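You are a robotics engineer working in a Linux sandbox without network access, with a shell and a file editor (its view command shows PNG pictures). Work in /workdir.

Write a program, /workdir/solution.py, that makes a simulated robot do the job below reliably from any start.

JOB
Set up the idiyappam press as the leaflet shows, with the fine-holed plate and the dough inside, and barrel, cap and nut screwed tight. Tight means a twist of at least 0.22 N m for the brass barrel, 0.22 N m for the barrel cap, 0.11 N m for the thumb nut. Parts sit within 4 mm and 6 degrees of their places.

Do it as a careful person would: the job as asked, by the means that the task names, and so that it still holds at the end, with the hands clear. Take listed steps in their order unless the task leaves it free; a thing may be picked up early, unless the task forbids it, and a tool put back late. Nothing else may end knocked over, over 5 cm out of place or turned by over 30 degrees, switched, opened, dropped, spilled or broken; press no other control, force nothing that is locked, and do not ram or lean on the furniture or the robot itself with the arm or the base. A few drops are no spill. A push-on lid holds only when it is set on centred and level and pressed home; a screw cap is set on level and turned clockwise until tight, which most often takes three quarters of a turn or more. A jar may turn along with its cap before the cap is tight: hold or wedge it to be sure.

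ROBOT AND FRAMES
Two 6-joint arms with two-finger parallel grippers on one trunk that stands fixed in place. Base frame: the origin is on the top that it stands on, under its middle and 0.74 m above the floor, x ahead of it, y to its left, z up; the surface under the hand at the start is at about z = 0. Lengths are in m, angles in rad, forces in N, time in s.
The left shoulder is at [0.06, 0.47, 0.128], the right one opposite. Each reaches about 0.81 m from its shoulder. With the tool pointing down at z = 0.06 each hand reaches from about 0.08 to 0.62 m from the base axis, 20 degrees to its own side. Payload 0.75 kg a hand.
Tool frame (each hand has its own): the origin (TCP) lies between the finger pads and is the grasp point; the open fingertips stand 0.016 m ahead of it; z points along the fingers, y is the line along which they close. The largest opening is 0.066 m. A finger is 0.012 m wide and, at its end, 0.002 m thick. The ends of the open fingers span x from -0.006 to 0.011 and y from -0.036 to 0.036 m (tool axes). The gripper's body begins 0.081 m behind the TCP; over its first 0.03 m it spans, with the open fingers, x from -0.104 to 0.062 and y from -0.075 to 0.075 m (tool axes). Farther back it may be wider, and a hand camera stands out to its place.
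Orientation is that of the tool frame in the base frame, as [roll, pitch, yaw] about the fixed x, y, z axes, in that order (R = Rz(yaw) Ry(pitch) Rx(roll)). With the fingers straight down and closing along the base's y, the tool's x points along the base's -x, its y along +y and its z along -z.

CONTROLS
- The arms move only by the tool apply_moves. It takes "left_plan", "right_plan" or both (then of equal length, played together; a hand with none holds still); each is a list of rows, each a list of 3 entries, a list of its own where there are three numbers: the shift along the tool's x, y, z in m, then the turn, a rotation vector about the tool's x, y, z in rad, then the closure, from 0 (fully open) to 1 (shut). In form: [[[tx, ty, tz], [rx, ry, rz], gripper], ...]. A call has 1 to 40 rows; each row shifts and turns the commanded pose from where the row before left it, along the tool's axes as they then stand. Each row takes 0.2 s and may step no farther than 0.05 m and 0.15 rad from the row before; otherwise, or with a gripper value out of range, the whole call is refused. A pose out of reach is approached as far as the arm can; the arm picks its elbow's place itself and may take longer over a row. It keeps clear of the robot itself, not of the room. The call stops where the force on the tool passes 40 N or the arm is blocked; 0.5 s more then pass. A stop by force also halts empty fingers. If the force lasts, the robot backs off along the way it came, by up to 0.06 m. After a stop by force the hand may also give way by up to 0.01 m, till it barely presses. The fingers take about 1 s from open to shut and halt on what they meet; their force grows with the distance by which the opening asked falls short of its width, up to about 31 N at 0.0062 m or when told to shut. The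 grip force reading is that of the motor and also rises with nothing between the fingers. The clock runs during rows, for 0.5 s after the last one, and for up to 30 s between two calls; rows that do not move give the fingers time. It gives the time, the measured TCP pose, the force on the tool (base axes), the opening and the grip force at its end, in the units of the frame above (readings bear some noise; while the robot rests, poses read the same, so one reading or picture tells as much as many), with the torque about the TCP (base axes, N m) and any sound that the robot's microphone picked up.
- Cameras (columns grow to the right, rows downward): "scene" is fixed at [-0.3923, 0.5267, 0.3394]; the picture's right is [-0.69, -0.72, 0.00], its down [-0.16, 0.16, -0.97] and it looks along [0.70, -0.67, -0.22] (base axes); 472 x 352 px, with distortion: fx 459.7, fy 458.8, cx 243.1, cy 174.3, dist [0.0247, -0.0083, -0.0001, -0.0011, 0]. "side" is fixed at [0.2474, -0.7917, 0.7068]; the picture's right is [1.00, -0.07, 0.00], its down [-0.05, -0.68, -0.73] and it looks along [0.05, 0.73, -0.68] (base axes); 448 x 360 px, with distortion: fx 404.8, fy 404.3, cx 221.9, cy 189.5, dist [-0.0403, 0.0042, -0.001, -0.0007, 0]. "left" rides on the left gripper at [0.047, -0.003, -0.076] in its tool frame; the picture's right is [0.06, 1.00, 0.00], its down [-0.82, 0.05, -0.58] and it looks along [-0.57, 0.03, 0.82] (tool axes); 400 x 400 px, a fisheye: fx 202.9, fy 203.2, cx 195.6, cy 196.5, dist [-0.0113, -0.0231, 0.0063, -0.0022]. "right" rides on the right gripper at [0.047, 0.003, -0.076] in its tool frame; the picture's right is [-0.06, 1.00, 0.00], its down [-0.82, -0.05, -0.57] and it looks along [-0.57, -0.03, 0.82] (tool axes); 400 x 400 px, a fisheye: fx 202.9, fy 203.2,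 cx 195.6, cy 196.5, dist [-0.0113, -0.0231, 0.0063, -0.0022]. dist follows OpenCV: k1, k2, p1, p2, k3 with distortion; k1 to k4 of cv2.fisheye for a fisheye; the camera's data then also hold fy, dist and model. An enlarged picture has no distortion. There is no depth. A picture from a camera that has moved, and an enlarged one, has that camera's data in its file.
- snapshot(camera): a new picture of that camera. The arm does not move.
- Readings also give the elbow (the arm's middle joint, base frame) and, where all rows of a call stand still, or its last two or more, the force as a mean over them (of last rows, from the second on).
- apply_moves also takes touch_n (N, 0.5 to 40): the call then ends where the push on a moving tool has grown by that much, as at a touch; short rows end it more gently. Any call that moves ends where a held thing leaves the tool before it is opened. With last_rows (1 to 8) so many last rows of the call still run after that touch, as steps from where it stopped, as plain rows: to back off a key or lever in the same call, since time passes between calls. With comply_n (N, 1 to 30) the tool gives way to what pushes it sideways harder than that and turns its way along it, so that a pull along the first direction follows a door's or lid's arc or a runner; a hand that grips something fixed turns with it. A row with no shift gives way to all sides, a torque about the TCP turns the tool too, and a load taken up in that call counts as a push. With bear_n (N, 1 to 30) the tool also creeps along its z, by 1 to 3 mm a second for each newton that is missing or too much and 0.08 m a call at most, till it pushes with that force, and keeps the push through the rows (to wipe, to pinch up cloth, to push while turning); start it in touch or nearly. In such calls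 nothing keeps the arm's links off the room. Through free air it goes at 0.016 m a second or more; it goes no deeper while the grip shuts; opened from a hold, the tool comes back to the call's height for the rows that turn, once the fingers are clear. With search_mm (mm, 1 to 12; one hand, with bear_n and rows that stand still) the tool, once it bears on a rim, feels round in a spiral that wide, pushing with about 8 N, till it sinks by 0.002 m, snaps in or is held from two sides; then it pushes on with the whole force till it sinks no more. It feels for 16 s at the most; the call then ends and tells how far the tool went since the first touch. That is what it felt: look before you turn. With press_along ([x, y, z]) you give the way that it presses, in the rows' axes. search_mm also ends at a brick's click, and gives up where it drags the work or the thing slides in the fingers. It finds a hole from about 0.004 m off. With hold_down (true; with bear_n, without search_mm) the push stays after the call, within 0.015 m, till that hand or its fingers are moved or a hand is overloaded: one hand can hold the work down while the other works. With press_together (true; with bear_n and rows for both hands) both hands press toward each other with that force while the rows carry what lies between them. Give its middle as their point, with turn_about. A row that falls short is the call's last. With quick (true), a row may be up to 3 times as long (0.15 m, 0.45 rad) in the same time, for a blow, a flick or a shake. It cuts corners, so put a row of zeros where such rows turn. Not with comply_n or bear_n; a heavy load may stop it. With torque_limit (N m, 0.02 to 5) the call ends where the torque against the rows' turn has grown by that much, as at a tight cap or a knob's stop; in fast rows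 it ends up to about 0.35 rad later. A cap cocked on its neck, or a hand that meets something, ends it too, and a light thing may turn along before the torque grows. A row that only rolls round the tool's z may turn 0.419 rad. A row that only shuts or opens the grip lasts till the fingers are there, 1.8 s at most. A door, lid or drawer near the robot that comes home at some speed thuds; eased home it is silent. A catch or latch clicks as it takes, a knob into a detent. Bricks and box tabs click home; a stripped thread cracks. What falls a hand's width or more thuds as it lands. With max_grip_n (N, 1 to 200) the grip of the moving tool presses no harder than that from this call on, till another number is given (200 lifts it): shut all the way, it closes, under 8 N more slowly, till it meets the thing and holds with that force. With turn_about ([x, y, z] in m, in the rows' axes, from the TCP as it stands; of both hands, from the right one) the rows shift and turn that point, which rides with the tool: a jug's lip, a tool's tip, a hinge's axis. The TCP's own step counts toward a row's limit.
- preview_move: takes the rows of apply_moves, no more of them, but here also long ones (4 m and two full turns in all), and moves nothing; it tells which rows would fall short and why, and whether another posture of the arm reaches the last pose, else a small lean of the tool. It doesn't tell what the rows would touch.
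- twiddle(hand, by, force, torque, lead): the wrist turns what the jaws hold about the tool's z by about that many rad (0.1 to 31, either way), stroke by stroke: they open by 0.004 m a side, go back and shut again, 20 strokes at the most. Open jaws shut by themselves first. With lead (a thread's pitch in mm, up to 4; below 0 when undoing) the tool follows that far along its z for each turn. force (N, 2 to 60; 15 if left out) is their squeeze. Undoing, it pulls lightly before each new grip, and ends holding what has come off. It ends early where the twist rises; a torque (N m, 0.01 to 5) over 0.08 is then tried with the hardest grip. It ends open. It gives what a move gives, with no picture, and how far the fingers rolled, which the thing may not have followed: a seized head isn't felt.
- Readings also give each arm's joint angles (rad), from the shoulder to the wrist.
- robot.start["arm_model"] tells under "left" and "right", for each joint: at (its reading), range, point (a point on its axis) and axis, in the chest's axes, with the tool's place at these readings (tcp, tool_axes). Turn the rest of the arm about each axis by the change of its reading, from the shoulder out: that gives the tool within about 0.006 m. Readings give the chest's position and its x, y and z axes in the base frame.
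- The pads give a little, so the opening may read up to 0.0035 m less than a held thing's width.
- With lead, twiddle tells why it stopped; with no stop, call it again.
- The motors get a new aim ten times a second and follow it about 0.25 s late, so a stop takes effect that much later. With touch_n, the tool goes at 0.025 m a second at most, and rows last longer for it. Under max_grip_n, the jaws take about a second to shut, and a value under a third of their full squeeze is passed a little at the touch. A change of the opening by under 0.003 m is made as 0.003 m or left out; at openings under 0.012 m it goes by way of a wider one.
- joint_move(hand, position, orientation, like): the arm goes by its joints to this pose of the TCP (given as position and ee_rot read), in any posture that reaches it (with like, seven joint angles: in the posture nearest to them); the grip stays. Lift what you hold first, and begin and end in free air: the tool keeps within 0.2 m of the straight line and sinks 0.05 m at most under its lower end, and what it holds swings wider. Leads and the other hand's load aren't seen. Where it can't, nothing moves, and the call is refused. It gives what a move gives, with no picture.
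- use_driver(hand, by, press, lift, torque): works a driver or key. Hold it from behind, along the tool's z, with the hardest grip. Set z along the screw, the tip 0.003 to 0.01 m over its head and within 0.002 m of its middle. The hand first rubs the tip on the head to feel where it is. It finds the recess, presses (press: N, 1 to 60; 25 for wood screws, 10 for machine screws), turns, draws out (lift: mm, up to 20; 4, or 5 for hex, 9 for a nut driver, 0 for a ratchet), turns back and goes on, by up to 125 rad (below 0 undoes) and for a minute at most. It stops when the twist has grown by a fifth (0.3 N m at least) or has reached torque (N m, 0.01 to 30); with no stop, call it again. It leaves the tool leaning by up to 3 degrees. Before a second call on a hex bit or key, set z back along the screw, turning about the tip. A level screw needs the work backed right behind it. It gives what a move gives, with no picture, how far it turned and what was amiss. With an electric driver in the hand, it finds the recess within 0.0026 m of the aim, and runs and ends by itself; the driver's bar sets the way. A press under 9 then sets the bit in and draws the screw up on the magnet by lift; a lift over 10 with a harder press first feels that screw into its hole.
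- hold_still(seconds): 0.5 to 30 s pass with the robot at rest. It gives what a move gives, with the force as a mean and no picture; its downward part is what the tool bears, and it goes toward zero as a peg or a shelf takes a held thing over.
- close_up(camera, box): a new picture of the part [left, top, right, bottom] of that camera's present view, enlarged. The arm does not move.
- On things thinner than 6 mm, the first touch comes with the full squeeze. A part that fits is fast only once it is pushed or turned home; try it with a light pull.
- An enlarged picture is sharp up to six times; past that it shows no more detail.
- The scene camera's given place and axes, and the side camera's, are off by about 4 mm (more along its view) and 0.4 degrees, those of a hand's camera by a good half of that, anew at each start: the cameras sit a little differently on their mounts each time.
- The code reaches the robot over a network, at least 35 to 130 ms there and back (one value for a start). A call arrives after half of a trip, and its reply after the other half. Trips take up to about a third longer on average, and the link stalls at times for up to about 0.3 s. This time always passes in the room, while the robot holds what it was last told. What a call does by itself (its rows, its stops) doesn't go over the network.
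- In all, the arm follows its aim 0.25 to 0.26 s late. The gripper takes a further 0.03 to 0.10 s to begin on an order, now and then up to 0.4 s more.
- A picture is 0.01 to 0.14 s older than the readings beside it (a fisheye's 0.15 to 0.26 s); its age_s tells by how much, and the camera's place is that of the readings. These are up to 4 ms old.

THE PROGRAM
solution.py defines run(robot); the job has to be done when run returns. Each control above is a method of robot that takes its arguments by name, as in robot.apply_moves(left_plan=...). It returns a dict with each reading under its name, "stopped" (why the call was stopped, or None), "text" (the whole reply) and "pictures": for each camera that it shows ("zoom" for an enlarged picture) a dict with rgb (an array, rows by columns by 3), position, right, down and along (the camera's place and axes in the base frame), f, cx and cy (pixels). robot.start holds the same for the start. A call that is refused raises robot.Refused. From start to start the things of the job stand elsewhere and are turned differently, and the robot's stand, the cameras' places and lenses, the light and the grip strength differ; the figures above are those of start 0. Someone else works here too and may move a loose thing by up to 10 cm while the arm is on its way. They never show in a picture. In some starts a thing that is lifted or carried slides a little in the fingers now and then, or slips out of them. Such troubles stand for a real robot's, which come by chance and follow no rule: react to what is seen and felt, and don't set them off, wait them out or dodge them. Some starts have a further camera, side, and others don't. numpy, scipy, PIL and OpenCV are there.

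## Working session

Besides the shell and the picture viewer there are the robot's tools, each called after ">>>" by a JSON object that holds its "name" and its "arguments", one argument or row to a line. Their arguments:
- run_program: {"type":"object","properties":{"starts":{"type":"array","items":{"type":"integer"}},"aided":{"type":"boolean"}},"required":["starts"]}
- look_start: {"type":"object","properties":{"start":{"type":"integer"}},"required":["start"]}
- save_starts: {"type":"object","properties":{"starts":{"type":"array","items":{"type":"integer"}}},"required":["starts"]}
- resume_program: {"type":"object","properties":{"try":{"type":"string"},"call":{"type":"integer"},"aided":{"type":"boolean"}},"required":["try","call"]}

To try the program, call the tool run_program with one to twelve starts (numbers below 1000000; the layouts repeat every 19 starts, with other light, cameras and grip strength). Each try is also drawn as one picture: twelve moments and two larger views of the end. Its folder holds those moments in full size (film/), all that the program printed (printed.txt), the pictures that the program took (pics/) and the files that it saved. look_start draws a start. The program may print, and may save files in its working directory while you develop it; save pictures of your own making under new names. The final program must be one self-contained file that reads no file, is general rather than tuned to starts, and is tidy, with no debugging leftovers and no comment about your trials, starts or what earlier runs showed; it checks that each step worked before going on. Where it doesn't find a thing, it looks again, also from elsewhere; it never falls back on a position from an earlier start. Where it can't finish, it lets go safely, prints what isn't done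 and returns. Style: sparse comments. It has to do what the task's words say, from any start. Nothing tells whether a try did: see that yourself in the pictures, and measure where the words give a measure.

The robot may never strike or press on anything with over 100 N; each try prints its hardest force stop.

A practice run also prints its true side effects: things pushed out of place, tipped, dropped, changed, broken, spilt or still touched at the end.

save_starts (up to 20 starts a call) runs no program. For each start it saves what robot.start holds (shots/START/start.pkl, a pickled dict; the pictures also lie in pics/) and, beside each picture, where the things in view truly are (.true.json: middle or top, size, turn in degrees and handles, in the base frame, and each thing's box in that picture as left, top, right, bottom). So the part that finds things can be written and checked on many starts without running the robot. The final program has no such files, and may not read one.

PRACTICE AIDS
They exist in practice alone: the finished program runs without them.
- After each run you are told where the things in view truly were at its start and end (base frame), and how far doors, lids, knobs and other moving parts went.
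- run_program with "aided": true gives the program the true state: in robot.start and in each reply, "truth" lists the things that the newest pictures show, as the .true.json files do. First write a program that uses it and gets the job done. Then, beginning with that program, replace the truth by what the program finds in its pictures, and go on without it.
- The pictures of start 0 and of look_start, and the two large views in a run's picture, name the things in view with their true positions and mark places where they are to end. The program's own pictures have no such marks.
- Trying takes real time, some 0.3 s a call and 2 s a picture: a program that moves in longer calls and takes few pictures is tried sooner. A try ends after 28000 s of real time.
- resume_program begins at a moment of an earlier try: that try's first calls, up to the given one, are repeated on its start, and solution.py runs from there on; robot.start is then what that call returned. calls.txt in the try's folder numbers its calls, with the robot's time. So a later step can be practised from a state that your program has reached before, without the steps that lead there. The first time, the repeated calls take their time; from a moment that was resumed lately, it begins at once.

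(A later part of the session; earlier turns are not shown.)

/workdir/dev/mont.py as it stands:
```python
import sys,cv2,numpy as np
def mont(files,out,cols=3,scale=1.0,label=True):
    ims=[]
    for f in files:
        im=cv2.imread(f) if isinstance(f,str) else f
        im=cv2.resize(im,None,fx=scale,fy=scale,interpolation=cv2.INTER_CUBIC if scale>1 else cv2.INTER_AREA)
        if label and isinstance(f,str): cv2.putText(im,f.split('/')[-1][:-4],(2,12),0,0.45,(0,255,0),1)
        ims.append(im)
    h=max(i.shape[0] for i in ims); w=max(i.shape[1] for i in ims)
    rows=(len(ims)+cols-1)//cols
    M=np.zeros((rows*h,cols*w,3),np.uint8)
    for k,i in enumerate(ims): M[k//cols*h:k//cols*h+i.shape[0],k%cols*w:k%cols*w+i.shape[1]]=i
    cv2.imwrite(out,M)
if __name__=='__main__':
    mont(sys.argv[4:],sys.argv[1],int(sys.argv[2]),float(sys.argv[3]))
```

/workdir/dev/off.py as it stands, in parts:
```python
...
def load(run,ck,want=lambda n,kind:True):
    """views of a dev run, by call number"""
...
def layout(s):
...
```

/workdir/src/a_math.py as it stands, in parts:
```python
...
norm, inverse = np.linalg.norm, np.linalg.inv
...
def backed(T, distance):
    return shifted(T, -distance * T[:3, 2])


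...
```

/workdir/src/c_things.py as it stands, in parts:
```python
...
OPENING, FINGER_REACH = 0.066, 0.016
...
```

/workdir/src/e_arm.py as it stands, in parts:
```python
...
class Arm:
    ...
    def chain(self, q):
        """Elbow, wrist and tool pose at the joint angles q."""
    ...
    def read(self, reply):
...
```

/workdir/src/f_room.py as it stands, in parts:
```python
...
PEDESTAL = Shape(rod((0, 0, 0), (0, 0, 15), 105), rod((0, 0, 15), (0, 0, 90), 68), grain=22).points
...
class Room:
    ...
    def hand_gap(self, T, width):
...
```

```bash
cd /workdir && cat src/h_cell.py; cat dev/rd.py dev/jn.py dev/cmd.py dev/off.py; ls runs/055_start50 | head -30
```

```text
# ---------------------------------------------------------------- the work place

SURVEY = [(0.38, 0.38, 0), (0.32, 0.12, 0), (0.19, 0.1, np.pi), (0.2, 0.3, np.pi)]
SECOND_SURVEY = [(0.17, 0.2, 0), (0.3, 0.56, 0), (0.42, 0.2, 0), (0.3, 0.2, np.pi), (0.1, 0.22, -2.4),
                 (0.26, 0.55, np.pi)]
SURE = 0.48


class Cell:
    """The two arms and what is known of the things round them."""

    def __init__(self, robot):
        self.robot, self.kit = robot, Kit()
        self.arms = [Arm(robot, "left"), Arm(robot, "right")]
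        self.arms[0].mate, self.arms[1].mate = self.arms[::-1]
        self.fitted, self.calibrated = [], False

    def known(self, *without):
        return [thing for thing in self.kit.things if thing.T is not None and thing not in without]

    def hiders(self, *without):
        return [(thing.shape, thing.T) for thing in self.known(*without)]

    def room(self, arm, *without, alone=False):
        wall = 0.6 if self.kit.leaflet.T is None else self.kit.leaflet.T[0, 3] + 0.085
        return Room(arm, [] if alone else [arm.mate], self.known(arm.load, *without), wall)

    def travel(self, arm, T):
        q = arm.reach(T, 0)
        if q is None:
            raise Trouble(f"the {arm.side} arm does not reach its place")
        arm.follow(self.room(arm).route(q), rest=2)

    def park(self, arm):
        T = pose((0.3, -0.5 * arm.sign, 0.25), DOWN)
        if norm(gap(T, arm.tool)[:3]) > 0.02:
            self.travel(arm, T)

    def survey(self, spots):
        views = []
        for arm in self.arms:
            self.park(arm.mate)
            for x, y, yaw in spots:
                with contextlib.suppress(Trouble):
                    self.travel(arm, pose((x, -y * arm.sign, 0.25), rot_z(-yaw * arm.sign) @ DOWN))
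                    if arm.seen_mount is None:
                        calibrate_mount(arm)
                    views.append(arm.snapshot())
            if arm.seen_mount is None:
                raise Trouble(f"the {arm.side} camera does not show the fingertips")
        return views

    def viewpoints(self, arm, middle, distances):
        """Postures, clear of everything, from which the camera looks at a point. The other arm is parked first."""
        self.park(arm.mate)
        room, postures = self.room(arm), []
        for tilt, turn, roll, distance in itertools.product((0, 0.35, 0.7), np.arange(-2, 3) * 0.6, around(8),
                                                            distances):
            R = rot_z(heading(middle - arm.shoulder) + turn) @ rot_y(np.pi - tilt) @ rot_z(roll)
            T = pose(middle, R) @ pose((-0.045, 0, -distance))
            q = arm.reach(T)
            if q is not None and T[0, 3] > 0.12 and room.gap(q, OPENING) > 0.033:
                postures.append(q)
        return postures

    def nearest_first(self, spot):
        return sorted(self.arms, key=lambda arm: norm(spot - arm.shoulder))

    def visit(self, arm, postures):
        """Goes to each of the postures that it can get to, and yields there."""
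        for q in postures:
            with contextlib.suppress(Trouble):
                arm.follow(self.room(arm).route(q), rest=2)
                yield

    def face(self, middle):
        """Takes a hand's camera near a point; gives the arm."""
        for arm in self.nearest_first(middle):
            postures = sorted(self.viewpoints(arm, middle, (0.07, 0.1)), key=lambda q: norm(q - arm.q) + strain(q))
            for _ in self.visit(arm, postures[:3]):
                return arm
        raise Trouble("no hand can go near for a close look")

    def view_from_sides(self, thing, spot):
        hiders, views = self.hiders(thing), []
        for arm in self.nearest_first(spot):
            eyes = [(q, (arm.tool_at(q) @ arm.mount)[:3, 3]) for q in self.viewpoints(arm, spot, (0.1, 0.14, 0.2))]
            postures = [q for q, eye in eyes if all(shape.hit(T, eye, spot - eye[None]) > 1 for shape, T in hiders)]
            for _ in self.visit(arm, most_unlike(postures, 4)):
                views.append(arm.close_up(spot[None], thing.shape.radius + 0.035))
            if len(views) > 2:
                break
        return views

    def sight_stand(self, arm, border):
        stand = self.kit.stand
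        view = arm.close_up(apply(stand.T, stand.shape.points), border)
        fit = Fit([view], stand.shape, stand.T, ROUGHLY, blurs=WIDE)
        if fit.quality < 0.6:
            for _, T in candidates([view], stand, lambda spot: True, spread=ROUGHLY)[:1]:
                fit = Fit([view], stand.shape, matched(stand, T, stand.T), ROUGHLY, blurs=WIDE)
        return (view, fit) if fit.quality > 0.5 else None

    def calibrate(self):
        """Learns the arms' joint offsets by looking at the stand from many postures; tells whether they agree."""
        stand, sights, misses = self.kit.stand, [], []
        for arm in self.arms[::-1]:
            pool = [q for q in self.viewpoints(arm, stand.centre(), (0.17, 0.22)) if arm.tool_at(q)[2, 3] > 0.16]
            for i, _ in enumerate(self.visit(arm, most_unlike(pool, 8))):
                sight = self.sight_stand(arm, 0.04 if i < 3 else 0.015)
                if sight:
                    sights.append(sight)
                    stand.T, misses = calibrate_joints(self.arms, sights, stand.T)
        counts = [sum(view.arm is arm and miss < 2 * MM for (view, _), miss in zip(sights, misses))
                  for arm in self.arms]
        return min(counts) >= 6

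    def is_vacant(self, spot, *without):
        """Whether a patch of colour at the spot is neither on the leaflet nor on a thing already found."""
        if spot[0] < -0.09 or abs(spot[1]) > 0.66:
            return False
        if self.kit.leaflet.T is not None:
            x, y, _ = apply(inverse(self.kit.leaflet.T), spot)
            if y > 0.1 or (abs(x) < 0.23 and y > -0.1):
                return False
        return all(other.shape.tree.query(apply(inverse(other.T), spot))[0] > 0.012
                   and norm(spot[:2] - other.centre()[:2]) > 0.02
                   for other in self.known(self.kit.leaflet, self.kit.saucer, *without))

    def find(self, views, thing):
        found = candidates(views, thing, lambda spot: self.is_vacant(spot, thing), self.hiders(thing))
        thing.T = found[0][1] if found and found[0][0] > SURE - 0.08 * (thing.colour == "white") else None
        return thing.T is not None

    def move_press(self, T):
        stand = self.kit.stand
        for part in self.fitted:
            part.T = T @ inverse(stand.T) @ part.T
        stand.T = T

    def find_press(self, views):
        stand, press = self.kit.stand, self.kit.press(self.fitted)
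        found = [each for view in views
                 for each in candidates([view], press, lambda spot: self.is_vacant(spot, stand, *self.fitted))]
        score, T = max(found, key=lambda each: each[0], default=(0, None))
        if score > SURE:
            self.move_press(T if stand.T is None else matched(stand, T, stand.T))
        return score > SURE

    def find_loose(self, views):
        """Finds the things that rest on the table, the dough on its saucer and the plates on their pegs."""
        kit = self.kit
        for thing in (kit.rest, kit.barrel, kit.cap, kit.plunger, kit.nut, kit.handle):
            if thing.T is None:
                self.find(views, thing)
        if kit.dough.T is None and self.find(views, kit.dish):
            kit.saucer.T, kit.dough.T = kit.dish.T, shifted(kit.dish.T, SAUCER_FLOOR * UP)
        for thing in (kit.saucer, kit.dough):
            if thing.T is None:
                self.find(views, thing)
        pegs = [] if kit.rest.T is None else [kit.rest.T @ pose((x, 0, PEG_TOP)) for x in PEGS]
        seen = [Fit(views, kit.plate.shape, T, ON_TABLE, blurs=(3, 2, 1)).T for T in pegs]
        plates = [plate for plate in (*kit.spares, kit.plate) if plate not in self.fitted]
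        for plate, T in zip(plates, [T for T in seen if match(views, kit.plate, T) > 0.45]):
            plate.T = T

    def search(self, views, thing):
        """Looks from several sides at a stray patch of the thing's colour, and finds it there however it lies."""
        others, hiders, before = self.known(thing), self.hiders(thing), thing.T
        spot = Strays(views, thing.colour, others).likeliest_spot()
        if spot is None:
            return
        thing.T = pose(spot * [1, 1, 0])
        views = self.view_from_sides(thing, spot)
        poses = Strays(views, thing.colour, others).poses(thing, spot) if views else []
        fits = sorted((Fit(views, thing.shape, T, ANYHOW, hiders, WIDE[1:]) for T in poses), key=quality)
        fits = sorted((best_fit(views, thing.shape, fit.T, ANYHOW, hiders) for fit in fits[-4:]), key=quality)
        thing.T = fits[-1].T if fits and fits[-1].quality > SURE else before

    def tell_plates(self):
        """Tells the fine plate from the others by its many holes."""
        kit = self.kit
        for plate in [plate for plate in (kit.plate, *kit.spares) if plate.T is not None]:
            view = self.face(plate.centre()).close_up(apply(plate.T, plate.shape.points), 0.012)
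            plate.T = best_fit([view], plate.shape, plate.T, NEAR_BY, self.hiders(plate)).T
            if hole_count(view, plate.T) > 20:
                plate.T, kit.plate.T = kit.plate.T, plate.T
                return
        kit.plate.T = None

    def take_stock(self, doubted):
        """Looks the table over and finds everything anew, from further places too while something is missing."""
        kit, views = self.kit, []
        loose = [thing for thing in (*kit.parts, *kit.spares) if thing not in self.fitted]
        for spots in (SURVEY, SECOND_SURVEY):
            views += self.survey(spots)
            for thing in self.known(kit.stand, kit.leaflet, *self.fitted):
                thing.T = None
            if kit.leaflet.T is None:
                kit.leaflet.T = find_leaflet(views, kit.leaflet)
            found = self.find_press(views)
            if found and not self.calibrated:
                self.calibrated = self.calibrate()
                if not self.calibrated:
                    raise Trouble("the sights of the stand do not agree")
                for view in views:
                    view.place()
                kit.leaflet.T = find_leaflet(views, kit.leaflet)
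            if found:
                self.find_loose(views)
                if all(thing.T is not None for thing in loose):
                    break
        if not found:
            raise Trouble("the stand is not to be seen")
        for thing in loose:
            if thing.T is None or thing is doubted:
                self.search(views, thing)
        if kit.plate in loose:
            self.tell_plates()
"""rd.py run from to: readings"""
import sys,pickle,glob,numpy as np
np.set_printoptions(suppress=True,linewidth=200,precision=2)
run=glob.glob('/workdir/runs/'+sys.argv[1])[0]
for n,k,r in pickle.load(open(run+'/log.pkl','rb')):
    if int(sys.argv[2])<=r['call']<=int(sys.argv[3]) and n not in('close_up','snapshot'):
        h=k.get('hand') or ('left' if 'left_plan' in k else 'right'); rows=k.get(h+'_plan') or []
        T={t['name']:t for t in r.get('truth') or []}
        print(r['call'],n[:5],h[0],len(rows),'sum',(np.sum([x[0] for x in rows],0)*1e3).round(1) if rows else '','pos',(np.array(r[h+'_position'])*1e3).round(1),'F',r[h+'_ft_force'],'M',r[h+'_moment'],'w',r[h+'_gripper_width'],'g',r[h+'_grip_force'],r['stopped'] and r['stopped'][:30],*[(T[x]['centre'],T[x]['yaw'],T[x].get('tilt')) for x in sys.argv[4:] if x in T])
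"""jn.py run from to: joints"""
import sys,pickle,glob,numpy as np
np.set_printoptions(suppress=True,linewidth=200,precision=3)
run=glob.glob('/workdir/runs/'+sys.argv[1])[0]
for n,k,r in pickle.load(open(run+'/log.pkl','rb')):
    if int(sys.argv[2])<=r['call']<=int(sys.argv[3]) and n not in('close_up','snapshot'):
        h=k.get('hand') or ('left' if 'left_plan' in k else 'right')
        print(r['call'],n[:5],h[0],r[h+'_joint angles'],'elbow',r[h+'_elbow'],'rot',r[h+'_ee_rot'],r['time_s'])
"""cmd.py run side from to: commanded joints vs read"""
import sys; sys.path.insert(0,'/workdir/dev')
exec(open('/workdir/dev/off.py').read())
np.set_printoptions(suppress=True,linewidth=200,precision=3)
rb=Fake(sys.argv[1]); h=sys.argv[2]; a=Arm(rb,h); aim=None
for n,k,r in rb.log:
    if n=='joint_move' and k['hand']==h: aim=pose(k['position'],Rotation.from_euler('xyz',k['orientation']).as_matrix())
    elif n=='apply_moves' and h+'_plan' in k and aim is not None:
        Q=[]
        for t,w,g in k[h+'_plan']: aim=aim@pose(t,rot_exp(w)); Q.append(a.angles(aim))
    else: continue
    if int(sys.argv[3])<=r['call']<=int(sys.argv[4]):
        a.read(r); print(r['call'],n[:5],'cmd',a.angles(aim),'read-cmd',a.q-a.angles(aim),r['stopped'] and r['stopped'][:20])
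        if r['stopped']: print(np.array(Q[:5]))
import sys,glob,pickle,json,time; sys.path.insert(0,'/workdir/dev')
for _f in sorted(glob.glob('/workdir/src/*.py')): exec(compile(open(_f).read(),_f,'exec'))
from mont import mont
np.set_printoptions(suppress=True,linewidth=200,precision=2)
SURVEYS=['010_start19']+sorted(f.split('/')[-1] for f in glob.glob('/workdir/runs/011_*'))
def pic(run,p): return dict(p,rgb=cv2.imread(f'/workdir/runs/{run}/pics/'+p['file'])[:,:,::-1].copy())
class Fake:
    def __init__(s,run):
        s.log=pickle.load(open(f'/workdir/runs/{run}/log.pkl','rb')); s.start=dict(s.log[0][2]); s.start['pictures']={c:pic(run,p) for c,p in s.start['pictures'].items()}
def survey(run):
    rb=Fake(run); A={h:Arm(rb,h) for h in('left','right')}; rec,truth=pickle.load(open(f'/workdir/runs/{run}/rec.pkl','rb')); V={}
    for h,kind,q,w,p in rec:
        a=A[h]; a.q=q; a.width=w; V.setdefault(kind,[]).append(View(pic(run,list(p.values())[0]),a))
    return rb,A,V,truth
def true_pose(t):
    T=pose(t['centre'],rot_z(t['yaw']*DEG)@rot_y((t.get('tilt') or 0)*DEG)); return T@pose((0,0,-t['size'][2]/2))
def draw(v,items,k=2,mask=True):
    im=v.rgb[:,:,::-1].copy()
    if mask:
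        e=cv2.morphologyEx(v.free.astype(np.uint8),cv2.MORPH_GRADIENT,np.ones((2,2),np.uint8))>0; im[e]=(0,200,0)
    im=cv2.resize(im,None,fx=k,fy=k,interpolation=cv2.INTER_CUBIC)
    for shape,T in items:
        X=v.visible_edges(shape,T,[])[0]
        for u in v.project(apply(T,X)):
            u=np.round((u+0.5)*k-0.5).astype(int); im[u[1],u[0]]=(255,0,255); im[u[1],u[0]+1]=(255,255,0)
    return im
class Dummy:
    def __init__(s,start): s.start=start
def load(run,ck,want=lambda n,kind:True):
    """views of a dev run, by call number"""
    s=pickle.load(open('/workdir/runs/'+ck,'rb')); log=pickle.load(open(f'/workdir/runs/{run}/log.pkl','rb')); A={}
    for d in s['arms']:
        a=Arm.__new__(Arm); a.__dict__.update(d); a.load=None; A[d['side']]=a
    V={}
    for n,k,r in log:
        for h,a in A.items():
            if h+'_position' in r: a.read(r)
        if n in('close_up','snapshot') and want(r['call'],n): V[r['call']]=View(pic(run,list(r['pictures'].values())[0]),A[k['camera']])
    K=Kit()
    for t,T in zip(K.things,s['T']): t.T=T
    return V,K,A,log
NM={'stand':'press stand','plate rest':'plate rest','barrel':'brass barrel','cap':'barrel cap','plunger':'brass plunger','nut':'thumb nut','handle':'cross handle','dough':'dough roll','fine-holed plate':'fine-holed plate','leaflet':'leaflet','saucer':'steel saucer'}
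def layout(s):
    T={}
    for f in glob.glob(f'/workdir/shots/{s}/pics/*.true.json'):
        for t in json.load(open(f))['things']: T[t['name']]=t
    if s==10: T=pickle.load(open('/workdir/runs/011_start29/rec.pkl','rb'))[1]
    J=Job(Dummy(pickle.load(open(f'/workdir/shots/{s}/start.pkl','rb')))); K=J.kit
    for t in K.things:
        if t.name in NM: t.T=true_pose(T[NM[t.name]])
    for t,n in zip(K.spares,('slotted plate','star plate')): t.T=true_pose(T[n])
    for a in J.arms: a.q=a.reach(pose((0.3,-0.5*a.sign,0.25),DOWN)); a.tool=a.tool_at(a.q)
    return J
def note(*a): pass
def topview(J,extra=(),k=600):
    im=np.full((int(0.85*k),int(1.2*k),3),255,np.uint8); px=lambda p:(int((0.6-p[1])*k),int((0.75-p[0])*k))
    for t in J.known():
        for p in apply(t.T,t.shape.points): cv2.circle(im,px(p),1,(0,140,200) if t.colour=='brass' else (90,90,90),-1)
    for a in J.arms:
        cv2.circle(im,px(a.shoulder),5,(0,0,0),-1); cv2.circle(im,px(a.shoulder),int(0.5*k),(200,200,200),1)
    for p,c in extra: cv2.circle(im,px(p),3,c,-1)
    return im
def job_at(ck):
    s=pickle.load(open('/workdir/runs/'+ck,'rb')); J=Job(Dummy(pickle.load(open('/workdir/shots/0/start.pkl','rb')))); K=J.kit
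    for t,T in zip(K.things,s['T']): t.T=T
    J.fitted=[K.things[i] for i in s['fitted']]
    for a,d in zip(J.arms,s['arms']): a.__dict__.update(d); a.load=None if d['load'] is None else K.things[d['load']]
    return J
def job_at(ck):
    s=pickle.load(open('/workdir/runs/'+ck,'rb')); J=Job(Dummy(pickle.load(open('/workdir/shots/0/start.pkl','rb')))); K=J.kit
    for t,T in zip(K.things,s['T']): t.T=T
    for k,v in s['lists'].items(): setattr(J,k,[K.things[i] for i in v])
    for a,d in zip(J.arms,s['arms']): a.__dict__.update(d); a.load=None if d['load'] is None else K.things[d['load']]
    return J
calls.txt
ck_0.pkl
ck_102.pkl
ck_138.pkl
ck_156.pkl
ck_192.pkl
ck_209.pkl
ck_245.pkl
ck_262.pkl
ck_297.pkl
ck_61.pkl
ck_86.pkl
film
film.png
log.pkl
log.txt
pics
printed.txt
solution.py
v0059.jpg
v0061.jpg
v0064.jpg
v0066.jpg
v0068.jpg
v0071.jpg
v0073.jpg
v0074.jpg
v0076.jpg
v0085.jpg
v0086.jpg
```

```bash
cd /workdir && python3 dev/rd.py 055_start50 94 112 'brass barrel' 'press stand' 'fine-holed plate'; python3 dev/jn.py 055_start50 96 103; python3 dev/mont.py /tmp/m.png 3 0.8 runs/055_start50/v0096.jpg runs/055_start50/v0099.jpg runs/055_start50/v0100.jpg runs/055_start50/v0102.jpg runs/055_start50/v0106.jpg runs/055_start50/v0110.jpg
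```

```text
94 apply l 3 sum [0. 0. 0.] pos [186.1  84.3  35.2] F [0.8, -1.4, 2.4] M [0.08, -0.12, -0.01] w 0.0486 g 32.8 None ([0.18, 0.083, 0.029], 23.0, 97) ([0.258, -0.102, 0.036], 91.0, 0) ([0.258, -0.102, 0.072], -30.0, 0)
95 apply l 5 sum [-28.8   3.6 -42. ] pos [185.9  86.   70.7] F [0.9, -0.8, -7.8] M [-0.14, -0.08, 0.11] w 0.0486 g 32.7 None ([0.18, 0.085, 0.064], 19.0, 97) ([0.258, -0.102, 0.036], 91.0, 0) ([0.258, -0.102, 0.072], -30.0, 0)
97 apply l 40 sum [-180.2    1.9    2.5] pos [ 241.4 -151.9  184.3] F [-3.3, 6.6, -3.9] M [0.13, -0.02, -0.12] w 0.0486 g 33.3 None ([0.242, -0.159, 0.178], 73.0, 1) ([0.258, -0.102, 0.036], 91.0, 0) ([0.258, -0.102, 0.072], -30.0, 0)
98 apply l 4 sum [-53.8   3.   29.4] pos [ 240.2 -153.   128.7] F [0.9, -1.0, -1.5] M [0.12, 0.03, -0.15] w 0.0486 g 32.6 None ([0.241, -0.159, 0.123], 73.0, 1) ([0.258, -0.102, 0.036], 91.0, 0) ([0.258, -0.102, 0.072], -30.0, 0)
101 apply l 6 sum [-16.2  -1.5 -62.2] pos [255.5 -97.6 131.1] F [4.0, -7.2, -3.3] M [-0.01, -0.09, 0.09] w 0.0479 g 30.6 None ([0.255, -0.107, 0.125], 57.0, 52) ([0.258, -0.102, 0.036], 91.0, 0) ([0.258, -0.101, 0.072], -30.0, 0)
103 apply l 1 sum [3.4 0.3 0.7] pos [255.9 -97.1 131.2] F [2.0, -3.4, -2.8] M [-0.07, 0.0, 0.08] w 0.0479 g 30.6 None ([0.256, -0.107, 0.125], 57.0, 52) ([0.258, -0.102, 0.036], 91.0, 0) ([0.258, -0.101, 0.072], -30.0, 0)
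104 apply l 40 sum [177.7  10.4   2.3] pos [187.9  84.1  77.3] F [0.3, -0.4, -1.0] M [0.15, 0.0, -0.06] w 0.0479 g 30.7 None ([0.181, 0.083, 0.068], 174.0, 45) ([0.258, -0.102, 0.036], 91.0, 0) ([0.258, -0.101, 0.072], -30.0, 0)
105 apply l 2 sum [0. 0. 0.] pos [187.9  84.   76.9] F [0.0, -0.2, -1.2] M [0.12, 0.04, -0.13] w 0.0479 g 30.4 None ([0.181, 0.083, 0.068], 174.0, 45) ([0.258, -0.102, 0.036], 91.0, 0) ([0.258, -0.101, 0.072], -30.0, 0)
107 apply l 8 sum [22.9 -0.8 34.9] pos [189.   81.6  37.6] F [2.9, 0.7, 2.8] M [0.09, 0.24, -0.05] w 0.0479 g 29.9 None ([0.187, 0.081, 0.035], 124.0, 85) ([0.258, -0.102, 0.036], 91.0, 0) ([0.258, -0.101, 0.072], -30.0, 0)
108 apply l 2 sum [0. 0. 0.] pos [187.6  81.5  36.9] F [-0.1, 0.9, 2.0] M [0.11, 0.05, -0.09] w 0.0657 g 0.0 None ([0.195, 0.082, 0.029], 70.0, 97) ([0.258, -0.102, 0.036], 91.0, 0) ([0.258, -0.101, 0.072], -30.0, 0)
109 apply l 7 sum [ -4.    4.8 -75.5] pos [223.1  87.3  87.1] F [-0.1, -0.8, -3.7] M [-0.12, -0.03, 0.1] w 0.0657 g 0.1 None ([0.195, 0.082, 0.029], 70.0, 97) ([0.258, -0.102, 0.036], 91.0, 0) ([0.258, -0.101, 0.072], -30.0, 0)
111 apply l 1 sum [0. 0. 0.] pos [223.7  87.1  87.9] F [0.2, -1.2, -2.4] M [-0.12, -0.06, 0.13] w 0.0657 g 0.2 None ([0.195, 0.082, 0.029], 70.0, 97) ([0.258, -0.102, 0.036], 91.0, 0) ([0.258, -0.101, 0.072], -30.0, 0)
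112 apply r 1 sum [0. 0. 0.] pos [ 297.1 -509.2  255.1] F [0.6, 0.1, 1.0] M [0.0, -0.01, 0.01] w 0.0661 g 0.0 None ([0.195, 0.082, 0.029], 70.0, 97) ([0.258, -0.102, 0.036], 91.0, 0) ([0.258, -0.101, 0.072], -30.0, 0)
97 apply l [1.108, 0.59, 0.0, 1.171, 0.983, 0.768, 1.845] elbow [0.1571, 0.276, 0.344] rot [-3.086, -1.028, -1.913] 185.4
98 apply l [1.11, 0.649, 0.0, 1.264, 1.136, 0.693, 1.642] elbow [0.162, 0.265, 0.3311] rot [-3.086, -1.033, -1.915] 186.8
101 apply l [1.026, 0.513, 0.0, 1.499, 1.257, 0.733, 1.449] elbow [0.163, 0.3, 0.3602] rot [-3.088, -1.04, -1.917] 190.2
103 apply l [1.025, 0.511, 0.0, 1.501, 1.255, 0.733, 1.454] elbow [0.163, 0.3, 0.3602] rot [-3.094, -1.038, -1.908] 191.9
```

View /tmp/m.png

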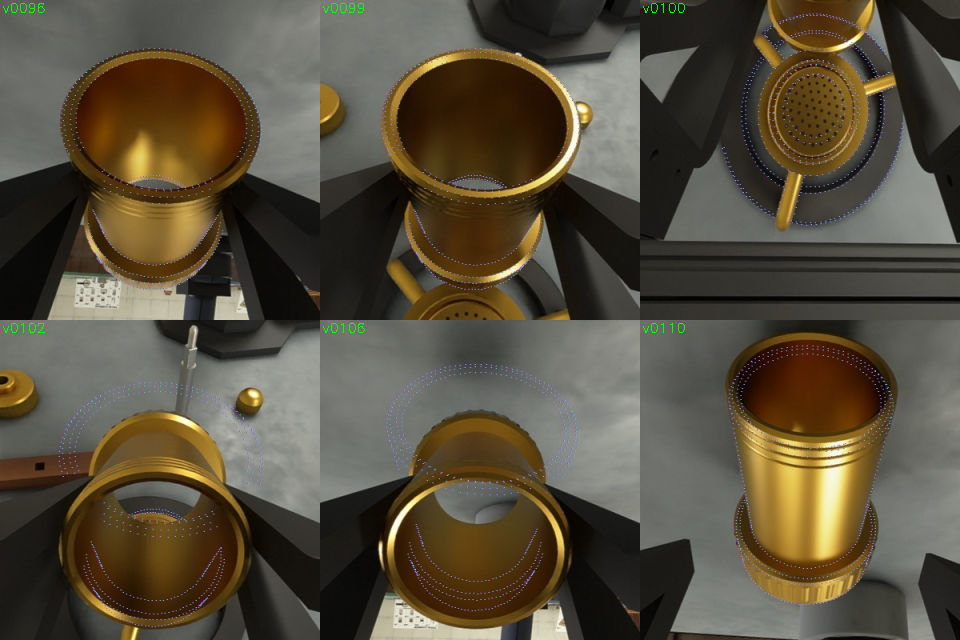

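```bash
cd /workdir && python3 dev/lg.py 055_start53 405 460 | cut -c1-220; python3 dev/rd.py 055_start53 407 416 'thumb nut'; python3 dev/jn.py 055_start53 407 416; cat dev/o_probe15.py
```

```text
# 055_start53
405 617 fit stand q0.71 d [-0.1 -0.3 0. 0. -0.2 0.4] at [186. -27.5 0. ] L0.2 err [-0.1 3.5 0.5]
406 617 fit plunger q0.71 d [0.8 0.1 1.4 0.1 -0. -6.6] at [186.4 -27.5 122.5] L0.2 err [-0.8 2.4 2. ]
407 617 fit handle q0.80 d [-0.7 0.2 -1.2 -0.9 0.1 -0. ] at [185.4 -27.5 199.3] L0.9 err [-0.6 2.7 0.3]
407 617 -> is_seated True
407 617 -> mount true [0.186, -0.03, 0.207] yaw 150.0 tilt 0
407 617 == mount nut: ck_407
407 617 mount nut
407 617 place_stand
407 617 hop none
407 617 draw_out nut (.,.)
410 645 fit nut q0.69 d [-0.5 -4. 0.4 -0.1 -0.4 -0.2] at [-1.7 -356.2 0.4] L0.4 err [3.7 -0.2 -0.4]
412 648 fit nut q0.68 d [0.1 -0.1 0.4 -0. -0.1 0.3] at [-1.6 -356.3 0.7] L0.5 err [3.7 -0.3 -0.1]
413 650 !! right hand out of reach, approached as far as the arm can: row 2 (row 2: the arm would meet the robot's body; short by 0.004 m and 0.0 rad) | right joints allow a turn about the t
413 650 x the right arm was stopped on its way
413 650 x the right arm was stopped on its way
413 650 == recover: ck_413
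413 650 recover nut
413 650 free_hands
415 651 take_stock nut
435 693 find_press (.,.,.,.)
435 693 -> find_press True
435 693 search (.,.,.,.) nut
443 711 spot [-0.01 -0.36 0.01] views 4
443 711 == viewed from 435: ck_443
443 711 fit nut q0.61 d [-0. -0. -0. 0.1 -0. -0. ] at [-1.7 -355. 13.5] L179.9 err [2.9 1.1 -5.7]
443 711 fit nut q0.61 d [-0. 0. 0. -0.2 -0.1 -0. ] at [-1.7 -355. 13.5] L179.9 err [3. 0.7 -5.7]
443 711 fit nut q0.73 d [0. 0. -0. 0. -0.1 -0. ] at [-1.6 -355.1 1.3] L0.7 err [3.2 0.6 0.5]
443 711 fit nut q0.73 d [-0. 0. 0. 0.1 0.2 -0. ] at [-1.6 -355.1 1.3] L0.8 err [3.3 1.4 0.5]
443 711 -> search nut [3 1 1] [-2 -355 1]L1 true [-0.005, -0.356, 0.01] yaw 56.0 tilt 0
443 711 -> take_stock stand [-1 4 0] fine-ho [-1 4 2] barrel [-1 4 0] dough [-1 3 -3] plunger [-1 3 2] cap [-1 4 0] handle [-1 4 0] nut [3 1 1] leaflet [1 6 -1] plate r [-1 3 -5] saucer [-2 
444 724 look_round right handle
445 724 -> look_round True
445 724 == mount nut: ck_445
445 724 mount nut
445 724 place_stand
445 724 hop none
445 724 draw_out nut (.,.)
448 757 fit nut q0.66 d [0.2 -1.2 -0.6 -0.2 -0.1 -1. ] at [-1.4 -356.3 0.7] L1.0 err [3.5 0.2 -0.1]
450 760 fit nut q0.69 d [-0.5 -0.1 -0.2 -0.3 0.2 -2.6] at [-1.9 -356.4 0.6] L1.1 err [3.1 0.2 -0.2]
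452 762 fit nut q0.71 d [-0. -0.4 -0.3 -0.4 0. -1.8] at [-1.9 -356.8 0.3] L1.5 err [3.1 -0.1 -0.6]
454 766 !! right hand out of reach, approached as far as the arm can: row 5 (row 5: the arm would meet the robot's body; short by 0.004 m and 0.0 rad) | right joints allow a turn about the t
454 766 x the right arm was stopped on its way
454 766 x the right arm was stopped on its way
454 766 == recover: ck_454
454 766 recover nut
454 766 free_hands
408 apply r 1 sum [0. 0. 0.] pos [190.6 -30.5 249.1] F [0.4, -0.3, 0.8] M [-0.1, 0.1, 0.01] w 0.0661 g 0.1 None ([-0.005, -0.356, 0.01], 56.0, 0)
409 apply r 17 sum [ 71.8 240.8 299. ] pos [  -5.1 -360.5   97.2] F [0.3, 2.9, -0.5] M [-0.07, 0.0, 0.07] w 0.0661 g 0.1 None ([-0.005, -0.356, 0.01], 56.0, 0)
411 apply r 9 sum [  3.6 -18.9  18.1] pos [  -8.1 -364.6   72.9] F [0.2, 1.2, 2.5] M [-0.09, 0.09, 0.16] w 0.0661 g 0.1 None ([-0.005, -0.356, 0.01], 56.0, 0)
413 apply r 5 sum [ 0.4 -8.8  6.1] pos [  -8.2 -365.    71.5] F [0.6, 1.2, 2.2] M [-0.1, 0.05, 0.04] w 0.0661 g 0.0 None ([-0.005, -0.356, 0.01], 56.0, 0)
414 apply l 1 sum [0. 0. 0.] pos [298.8 494.  256. ] F [-0.9, 0.0, 0.5] M [-0.01, 0.06, -0.02] w 0.0661 g 0.0 None ([-0.005, -0.356, 0.01], 56.0, 0)
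415 apply r 1 sum [0. 0. 0.] pos [  -8.3 -365.3   71.5] F [0.3, 1.5, 1.7] M [-0.13, 0.08, 0.07] w 0.0661 g 0.1 None ([-0.005, -0.356, 0.01], 56.0, 0)
416 joint r 0 sum  pos [  -8.5 -365.1   71. ] F [0.5, 2.3, -1.3] M [-0.1, 0.07, 0.08] w 0.0661 g 0.2 None ([-0.005, -0.356, 0.01], 56.0, 0)
408 apply r [1.297, 0.407, 0.0, 0.932, -0.035, 1.838, -1.361] elbow [0.1068, -0.3029, 0.3799] rot [3.114, -0.04, -0.492] 640.8
409 apply r [1.201, -0.138, 0.0, 2.571, 0.525, 1.597, -1.173] elbow [0.0662, -0.4541, 0.433] rot [2.145, 0.002, -1.01] 645.0
411 apply r [1.208, -0.049, 0.0, 2.609, 0.532, 1.494, -1.239] elbow [0.0759, -0.4279, 0.431] rot [2.136, 0.003, -1.003] 648.0
413 apply r [1.208, -0.045, 0.0, 2.613, 0.532, 1.489, -1.244] elbow [0.076, -0.427, 0.4302] rot [2.136, 0.005, -1.003] 649.5
414 apply l [-0.126, -0.407, 0.0, 1.881, 0.031, 1.641, -0.136] elbow [-0.0031, 0.4622, 0.4269] rot [-3.115, 0.03, 3.129] 650.5
415 apply r [1.208, -0.045, 0.0, 2.613, 0.532, 1.489, -1.244] elbow [0.076, -0.427, 0.4302] rot [2.136, 0.003, -1.003] 651.3
416 joint r [1.211, -0.044, 0.0, 2.613, 0.532, 1.485, -1.239] elbow [0.076, -0.427, 0.4302] rot [2.138, 0.0, -1.004] 652.1
def go(J):
    import re
    K=J.kit; arm=J.arms[1]; part=K.nut; part.T=pose((-0.006,-0.356,0)); n=0
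    J.park(arm.mate); J.travel(arm,pose((0.18,-0.2,0.22),rot_z(1.1)@DOWN))
    for yaw in (0.5,2.1):
        try: RB.joint_move(hand='right',position=[-0.006,-0.356,0.1],orientation=Rotation.from_matrix(rot_z(yaw)@DOWN).as_euler('xyz').tolist()); print('moved')
        except RB.Refused as e: print(str(e)[:200])
    rng=np.random.default_rng(0); room=J.room(arm); room.points=room.points[:1]+5; res=[]
    while len(res)<260:
        ln,way,roll=rng.uniform(25,70)*DEG,rng.uniform(180,260)*DEG,rng.uniform(0,2*np.pi)
        R=rot_z(way)@rot_y(np.pi-ln)@rot_z(roll); w=OPENING
        tips=np.array([(x,s*w/2,0.016) for x in(-0.002,0.009) for s in(-1,1)])@R.T
        low=tips[tips[:,2].argmin()]; tip=min((t for t in tips if t[2]<low[2]+0.006),key=lambda t:t@[0.6,0.8,0])
        tool=pose(part.T[:3,3]+[0,0,0.012]-tip,R); q=arm.angles(tool)
        if q[0]>1.32 or q[2]>3.05 or abs(q[5])>2.98 or room.hand_gap(tool,w)<0: continue
        far=shifted(tool,np.array([0.08,0.1,0.03])); q0=arm.angles(far)
        if q0[0]>1.32 or abs(q0[5])>3: continue
        aims=[arm.aim]+[arm.chain(arm.q+(q0-arm.q)*k/3)[2] for k in range(1,4)]+[tool]
        rows=[[S[:3,3].tolist(),rot_log(S[:3,:3]).tolist(),0.0] for S in (inverse(A)@B for A,B in zip(aims,aims[1:]))]
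        try: t=RB.preview_move(right_plan=rows)['text']
        except RB.Refused as e: continue
        m=re.search(r'\(row (\d).*short by ([\d.]+) m',t)
        res.append((0 if 'every row' in t else float(m.group(2))+(m.group(1)!='4') if m else 2,ln/DEG,way/DEG,roll/DEG,q,tool))
    pickle.dump(res,open('res.pkl','wb'))
    for r in sorted(res,key=lambda r:r[0])[:14]: print(*[np.round(x,3) for x in r[:5]])
    print(sum(r[0]>1 for r in res))
```

```bash
cd /workdir && cat > dev/t69.py <<'E'
exec(open('/workdir/dev/off.py').read())
res=pickle.load(open('/workdir/runs/052_start15/res.pkl','rb'))
J=layout(15); arm=J.arms[1]
def feats(q,T):
    e,w,_=arm.chain(q); sh=arm.shoulder
    def dax(p): return np.hypot(*(p-sh)[:2])
    b=lambda d:backed(T,d)[:3,3]
    room=J.room(arm,alone=True); room.points=PEDESTAL+arm.shoulder*[1,1,0]
    return [round(x*1e3) for x in (dax(w),w[2],dax(b(.1)),b(.1)[2],room.hand_gap(T,OPENING),norm(w-sh))]
for r in sorted(res,key=lambda r:r[0])[:60]:
    print(round(r[0],3),*[round(x) for x in r[1:4]],r[4].round(2),feats(r[4],r[5]))
E
python3 dev/t69.py; grep -h "out of reach" runs/055_start53/log.txt runs/055_start72/log.txt | cut -c1-420
```

```text
0 68 217 273 [1.23 0.25 2.51 0.54 1.5  1.82] [243, 124, 174, 86, 1, 243]
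0 62 218 84 [ 1.28  0.16  2.53  0.54  1.46 -1.43] [236, 143, 172, 96, 9, 237]
0 69 220 271 [1.26 0.28 2.49 0.52 1.53 1.79] [250, 121, 178, 85, 0, 251]
0 57 204 276 [1.16 0.02 2.66 0.62 1.35 2.  ] [201, 158, 151, 103, 0, 203]
0 66 207 86 [ 1.14  0.19  2.58  0.6   1.44 -1.41] [224, 132, 163, 91, 4, 224]
0 52 207 109 [ 1.28  0.    2.62  0.63  1.3  -0.85] [209, 168, 165, 106, 4, 213]
0 42 199 106 [ 1.32 -0.19  2.71  0.65  1.18 -0.73] [177, 192, 151, 118, 6, 188]
0 57 216 289 [1.31 0.1  2.56 0.56 1.39 2.2 ] [228, 156, 171, 101, 8, 230]
0 64 222 268 [1.29 0.21 2.51 0.5  1.48 1.75] [243, 136, 174, 93, 7, 243]
0 47 196 97 [ 1.22 -0.17  2.73  0.67  1.23 -0.95] [174, 183, 144, 115, 0, 183]
0 58 209 95 [ 1.23  0.08  2.6   0.6   1.38 -1.19] [218, 154, 164, 101, 11, 220]
0 49 206 111 [ 1.3  -0.04  2.63  0.63  1.27 -0.79] [204, 174, 164, 109, 8, 209]
0 60 209 284 [1.21 0.11 2.59 0.6  1.39 2.09] [219, 149, 163, 98, 0, 220]
0 61 215 91 [ 1.27  0.14  2.55  0.57  1.43 -1.28] [232, 146, 171, 97, 11, 232]
0 51 208 273 [ 1.25 -0.06  2.66  0.59  1.31  2.  ] [195, 174, 149, 111, 0, 200]
0 51 209 273 [ 1.26 -0.05  2.66  0.58  1.32  1.99] [197, 173, 151, 111, 0, 203]
0 45 207 80 [ 1.3  -0.17  2.7   0.59  1.26 -1.29] [181, 188, 143, 118, 0, 191]
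0 51 203 103 [ 1.25 -0.05  2.66  0.64  1.28 -0.93] [197, 172, 157, 109, 9, 202]
0 56 214 88 [ 1.29  0.06  2.59  0.56  1.38 -1.3 ] [220, 160, 164, 104, 12, 222]
0 65 215 89 [ 1.24  0.21  2.53  0.57  1.47 -1.35] [238, 133, 173, 91, 8, 238]
0 49 204 102 [ 1.26 -0.07  2.66  0.64  1.27 -0.94] [195, 176, 156, 111, 9, 201]
0 55 214 303 [1.32 0.09 2.56 0.59 1.36 2.47] [229, 157, 176, 100, 2, 230]
0 44 194 83 [ 1.22 -0.26  2.77  0.66  1.21 -1.15] [158, 191, 132, 119, 0, 170]
0 44 203 285 [ 1.3  -0.17  2.7   0.62  1.23  2.34] [181, 188, 148, 117, 0, 191]
0 57 204 295 [1.19 0.06 2.62 0.64 1.34 2.32] [210, 154, 161, 100, 0, 212]
0.004 50 201 87 [ 1.2  -0.1   2.7   0.64  1.29 -1.21] [184, 175, 145, 112, 0, 190]
0.004 46 206 264 [ 1.27 -0.16  2.71  0.58  1.27  1.91] [179, 185, 140, 116, 0, 188]
0.004 63 203 96 [ 1.13  0.15  2.6   0.64  1.4  -1.21] [217, 137, 161, 93, 0, 217]
0.004 62 218 265 [1.25 0.16 2.55 0.52 1.45 1.72] [232, 143, 166, 96, 6, 232]
0.004 41 202 75 [ 1.31 -0.26  2.74  0.6   1.22 -1.28] [163, 197, 135, 122, 0, 177]
0.005 52 208 265 [ 1.23 -0.05  2.66  0.57  1.33  1.84] [196, 171, 147, 110, 0, 200]
0.006 48 200 117 [ 1.26 -0.08  2.67  0.67  1.23 -0.64] [194, 176, 159, 109, 4, 200]
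0.006 59 199 288 [1.11 0.07 2.65 0.66 1.35 2.18] [202, 150, 153, 98, 0, 203]
0.007 53 211 359 [ 1.31  0.13  2.54  0.62  1.28 -2.82] [235, 150, 187, 90, 8, 236]
0.007 54 207 90 [ 1.23  0.    2.64  0.61  1.34 -1.23] [204, 165, 156, 106, 6, 208]
0.007 52 211 3 [ 1.31  0.13  2.54  0.62  1.27 -2.74] [235, 150, 187, 89, 6, 236]
0.007 63 213 78 [ 1.21  0.15  2.57  0.55  1.44 -1.54] [227, 141, 164, 96, 3, 227]
0.007 46 195 109 [ 1.23 -0.15  2.71  0.68  1.2  -0.73] [178, 183, 150, 113, 6, 186]
0.007 54 205 308 [1.24 0.04 2.61 0.64 1.3  2.59] [213, 160, 167, 101, 0, 215]
0.008 56 202 303 [1.19 0.05 2.63 0.66 1.32 2.48] [209, 156, 163, 99, 0, 210]
0.009 51 189 93 [ 1.09 -0.14  2.76  0.72  1.25 -1.08] [166, 173, 135, 110, 0, 172]
0.01 49 198 280 [ 1.19 -0.13  2.72  0.65  1.26  2.18] [178, 178, 142, 113, 0, 185]
0.01 46 191 96 [ 1.18 -0.2   2.76  0.7   1.21 -0.94] [164, 184, 138, 115, 0, 173]
0.011 61 215 264 [1.23 0.14 2.57 0.53 1.43 1.71] [226, 145, 162, 97, 6, 226]
0.012 45 189 107 [ 1.18 -0.2   2.76  0.72  1.18 -0.74] [165, 184, 142, 114, 0, 174]
0.014 48 196 281 [ 1.18 -0.16  2.74  0.67  1.24  2.22] [172, 180, 139, 113, 0, 180]
0.014 54 204 359 [ 1.23  0.14  2.57  0.66  1.28 -2.84] [227, 145, 181, 87, 5, 228]
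0.014 41 199 273 [ 1.3  -0.27  2.75  0.62  1.2   2.2 ] [162, 196, 136, 121, 0, 176]
0.014 40 185 81 [ 1.23 -0.39  2.83  0.69  1.14 -1.03] [135, 200, 123, 123, 0, 153]
0.014 37 185 73 [ 1.29 -0.46  2.84  0.67  1.12 -1.08] [127, 205, 119, 125, 0, 148]
0.015 50 182 86 [ 1.01 -0.21  2.82  0.74  1.23 -1.17] [149, 175, 124, 112, 0, 156]
0.015 42 185 101 [ 1.2  -0.29  2.79  0.72  1.15 -0.75] [151, 192, 135, 118, 0, 164]
0.015 54 211 326 [1.3  0.07 2.58 0.61 1.33 2.89] [223, 159, 174, 101, 6, 225]
0.015 53 194 281 [ 1.11 -0.08  2.73  0.68  1.28  2.16] [178, 169, 140, 108, 0, 182]
0.015 54 186 90 [ 1.01 -0.1   2.77  0.73  1.27 -1.19] [165, 166, 131, 107, 0, 169]
0.016 46 200 259 [ 1.21 -0.21  2.75  0.61  1.25  1.86] [165, 186, 131, 117, 0, 175]
0.016 56 193 300 [1.09 0.01 2.69 0.71 1.29 2.44] [191, 156, 151, 100, 0, 193]
0.016 45 182 78 [ 1.11 -0.34  2.84  0.72  1.19 -1.18] [136, 190, 119, 119, 0, 149]
0.016 52 203 354 [ 1.24  0.09  2.59  0.66  1.26 -2.89] [220, 153, 177, 93, 9, 221]
0.016 47 195 294 [ 1.21 -0.15  2.72  0.68  1.22  2.47] [177, 180, 146, 113, 0, 184]
 413  650    !! right hand out of reach, approached as far as the arm can: row 2 (row 2: the arm would meet the robot's body; short by 0.004 m and 0.0 rad) | right joints allow a turn about the tool's z of: [0.0, -0.175]
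 454  766    !! right hand out of reach, approached as far as the arm can: row 5 (row 5: the arm would meet the robot's body; short by 0.004 m and 0.0 rad) | right joints allow a turn about the tool's z of: [0.175, 0.0]
 490  842    !! right hand out of reach, approached as far as the arm can: row 2 (row 2: the arm would meet the robot's body; short by 0.004 m and 0.0 rad) | right joints allow a turn about the tool's z of: [0.0, 0.0]
 526  918    !! right hand out of reach, approached as far as the arm can: row 2 (row 2: the arm would meet the robot's body; short by 0.003 m and 0.0 rad) | right joints allow a turn about the tool's z of: [0.0, 0.0]
 558  989    !! right hand out of reach, approached as far as the arm can: row 6 (row 6: the arm would meet the robot's body; short by 0.003 m and 0.0 rad) | right joints allow a turn about the tool's z of: [0.0, -0.524]
 427  689    !! right hand out of reach, approached as far as the arm can: row 2 (row 2: the arm would meet the robot's body; short by 0.004 m and 0.0 rad) | right joints allow a turn about the tool's z of: [0.0, 0.0]
 461  779    !! right hand out of reach, approached as far as the arm can: row 2 (row 2: the arm would meet the robot's body; short by 0.003 m and 0.0 rad) | right joints allow a turn about the tool's z of: [0.0, -0.175]
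 494  856    !! right hand out of reach, approached as far as the arm can: row 5 (row 5: the arm would meet the robot's body; short by 0.004 m and 0.0 rad) | right joints allow a turn about the tool's z of: [0.175, 0.0]
 534  950    !! right hand out of reach, approached as far as the arm can: row 7 (row 7: the arm would meet the robot's body; short by 0.003 m and 0.0 rad) | right joints allow a turn about the tool's z of: [0.0, -0.349]
 564 1022    !! right hand out of reach, approached as far as the arm can: row 3 (row 3: the arm would meet the robot's body; short by 0.003 m and 0.0 rad) | right joints allow a turn about the tool's z of: [0.0, 0.0]
```

```bash
cd /workdir && python3 - <<'E'
import pickle
L=pickle.load(open('runs/052_start15/log.pkl','rb'))
seen=set()
for n,k,r in L:
    if n=='preview_move':
        key=r['text'][:25]
        if key not in seen and len(seen)<5: seen.add(key); print({a:b for a,b in r.items() if a!='truth'})
E
python3 dev/lg.py 055_start44 | tail -5; grep -n "turn_handle" runs/055_start44/log.txt | tail -3; tail -32 runs/055_start44/log.txt | cut -c1-200
```

```text
{'stopped': None, 'text': "right hand would fall short: row 4 (row 4: the arm would meet the robot's body; short by 0.082 m and 0.0 rad; no clear posture reaches the last pose from here)", 'right hand would fall short': "row 4 (row 4: the arm would meet the robot's body; short by 0.082 m and 0.0 rad; no clear posture reaches the last pose from here)", 'pictures': {}, 'call': 7}
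{'stopped': None, 'text': 'every row is in reach', 'every row is in reach': '', 'pictures': {}, 'call': 13}
 288 doug: l30 
 324 plun: r0 
 357 cap:: r0 W@381(2.7>-0.3 at 224) 5.2 5.2 5.2 0.3T 0.1T 
 467 hand: r0 lowq@499(plun 0.59) 
 500 nut:: r0 5.2 5.2 5.2 5.2 5.2 5.2 5.2 1.4T 0.0T 1.3T 0.1T | end  720 1256 
427: 633 1151    turn_handle right 4.189 3.142 0.105
466: 691 1226   turn_handle right 0.751 1.047 0.035
 679 1210       -> close_on  w26.5
 680 1212       !! right joints allow a turn about the tool's z of: [5.585, -0.524] | stopped in row 4 (right hand): the torque grew by the amount asked; the commanded pose is now the measured one
 683 1215      -> stroke (0.098,True) true [0.222, -0.086, 0.224] yaw -152.0 tilt 0 z235.5
 684 1216     -> screw True 
 688 1226    -> screw_against True 
 688 1226    is_seated right nut 0
 689 1226     fit stand q0.64 d [ 0.  -0.4  0.2 -0.1 -0.2  0.6] at [227.4 -86.5   0.2] L0.2 err [ 4.3 -0.4  0.7]
 690 1226     fit handle q0.81 d [-0.6 -0.2 -2.5  0.1  0.  -0.3] at [226.2 -86.5 196.7] L0.2 err [ 3.2 -0.5 -0.3]
 691 1226     fit nut q0.71 d [-0.1 -0.2  0.3  0.  -0.3 -0. ] at [226.1 -86.7 213. ] L0.3 err [ 2.7 -1.   0.2]
 691 1226    -> is_seated True 
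 691 1226   -> tighten  true [0.223, -0.086, 0.222] yaw -152.0 tilt 0
 691 1226   turn_handle right 0.751 1.047 0.035
 691 1226    look_round right handle
 692 1226    -> look_round True 
 693 1226    fit stand q0.65 d [ 0.  -0.1 -0.3 -0.  -0.2 -1.8] at [227.4 -86.6  -0.3] L0.2 err [ 4.3 -0.5  0.2]
 694 1226    fit handle q0.83 d [-0.6 -0.1 -2.1  0.1  0.   1.7] at [226.1 -86.5 196.7] L0.2 err [ 3.1 -0.5 -0.3]
 696 1232    fit nut q0.69 d [ 0.4  0.8  0.7 -0.   0.  -0.1] at [226.3 -86.  213.2] L0.3 err [ 2.9 -0.2  0.4]
 699 1236    close_on right nut
 700 1237    -> close_on  w27.0
 703 1242    look_round right handle
 704 1242    -> look_round True 
 705 1242    fit stand q0.61 d [ 0.4  0.7  0.1 -0.  -0.2 -6.4] at [227.7 -85.9   0.1] L0.2 err [4.7 0.2 0.6]
 706 1242    fit handle q0.76 d [ 0.  -0.4 -2.5 -0.1  0.1  6.4] at [227.2 -86.2 196.7] L0.1 err [ 4.2 -0.2 -0.3]
 708 1245    fit nut q0.66 d [ 0.6 -0.8 -0.3 -0.2 -0.2  0. ] at [227.5 -86.1 213.3] L0.2 err [3.6 0.3 0.5]
 713 1250    close_on right nut
 714 1252    -> close_on  w27.0
 717 1256    look_round right handle
 718 1256    -> look_round True 
 719 1256    fit stand q0.65 d [-0.  -0.1  0.  -0.1 -0.2  1. ] at [227.7 -86.    0. ] L0.2 err [4.7 0.1 0.5]
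 720 1256    fit handle q0.78 d [-0.3 -0.5 -2.7  0.1  0.2 -1.2] at [226.9 -86.3 196.3] L0.1 err [ 3.9 -0.3  0.3]
 720 1256  -> mount  true [0.223, -0.087, 0.222] yaw -179.0 tilt 0
 720 1256  free_hands
```

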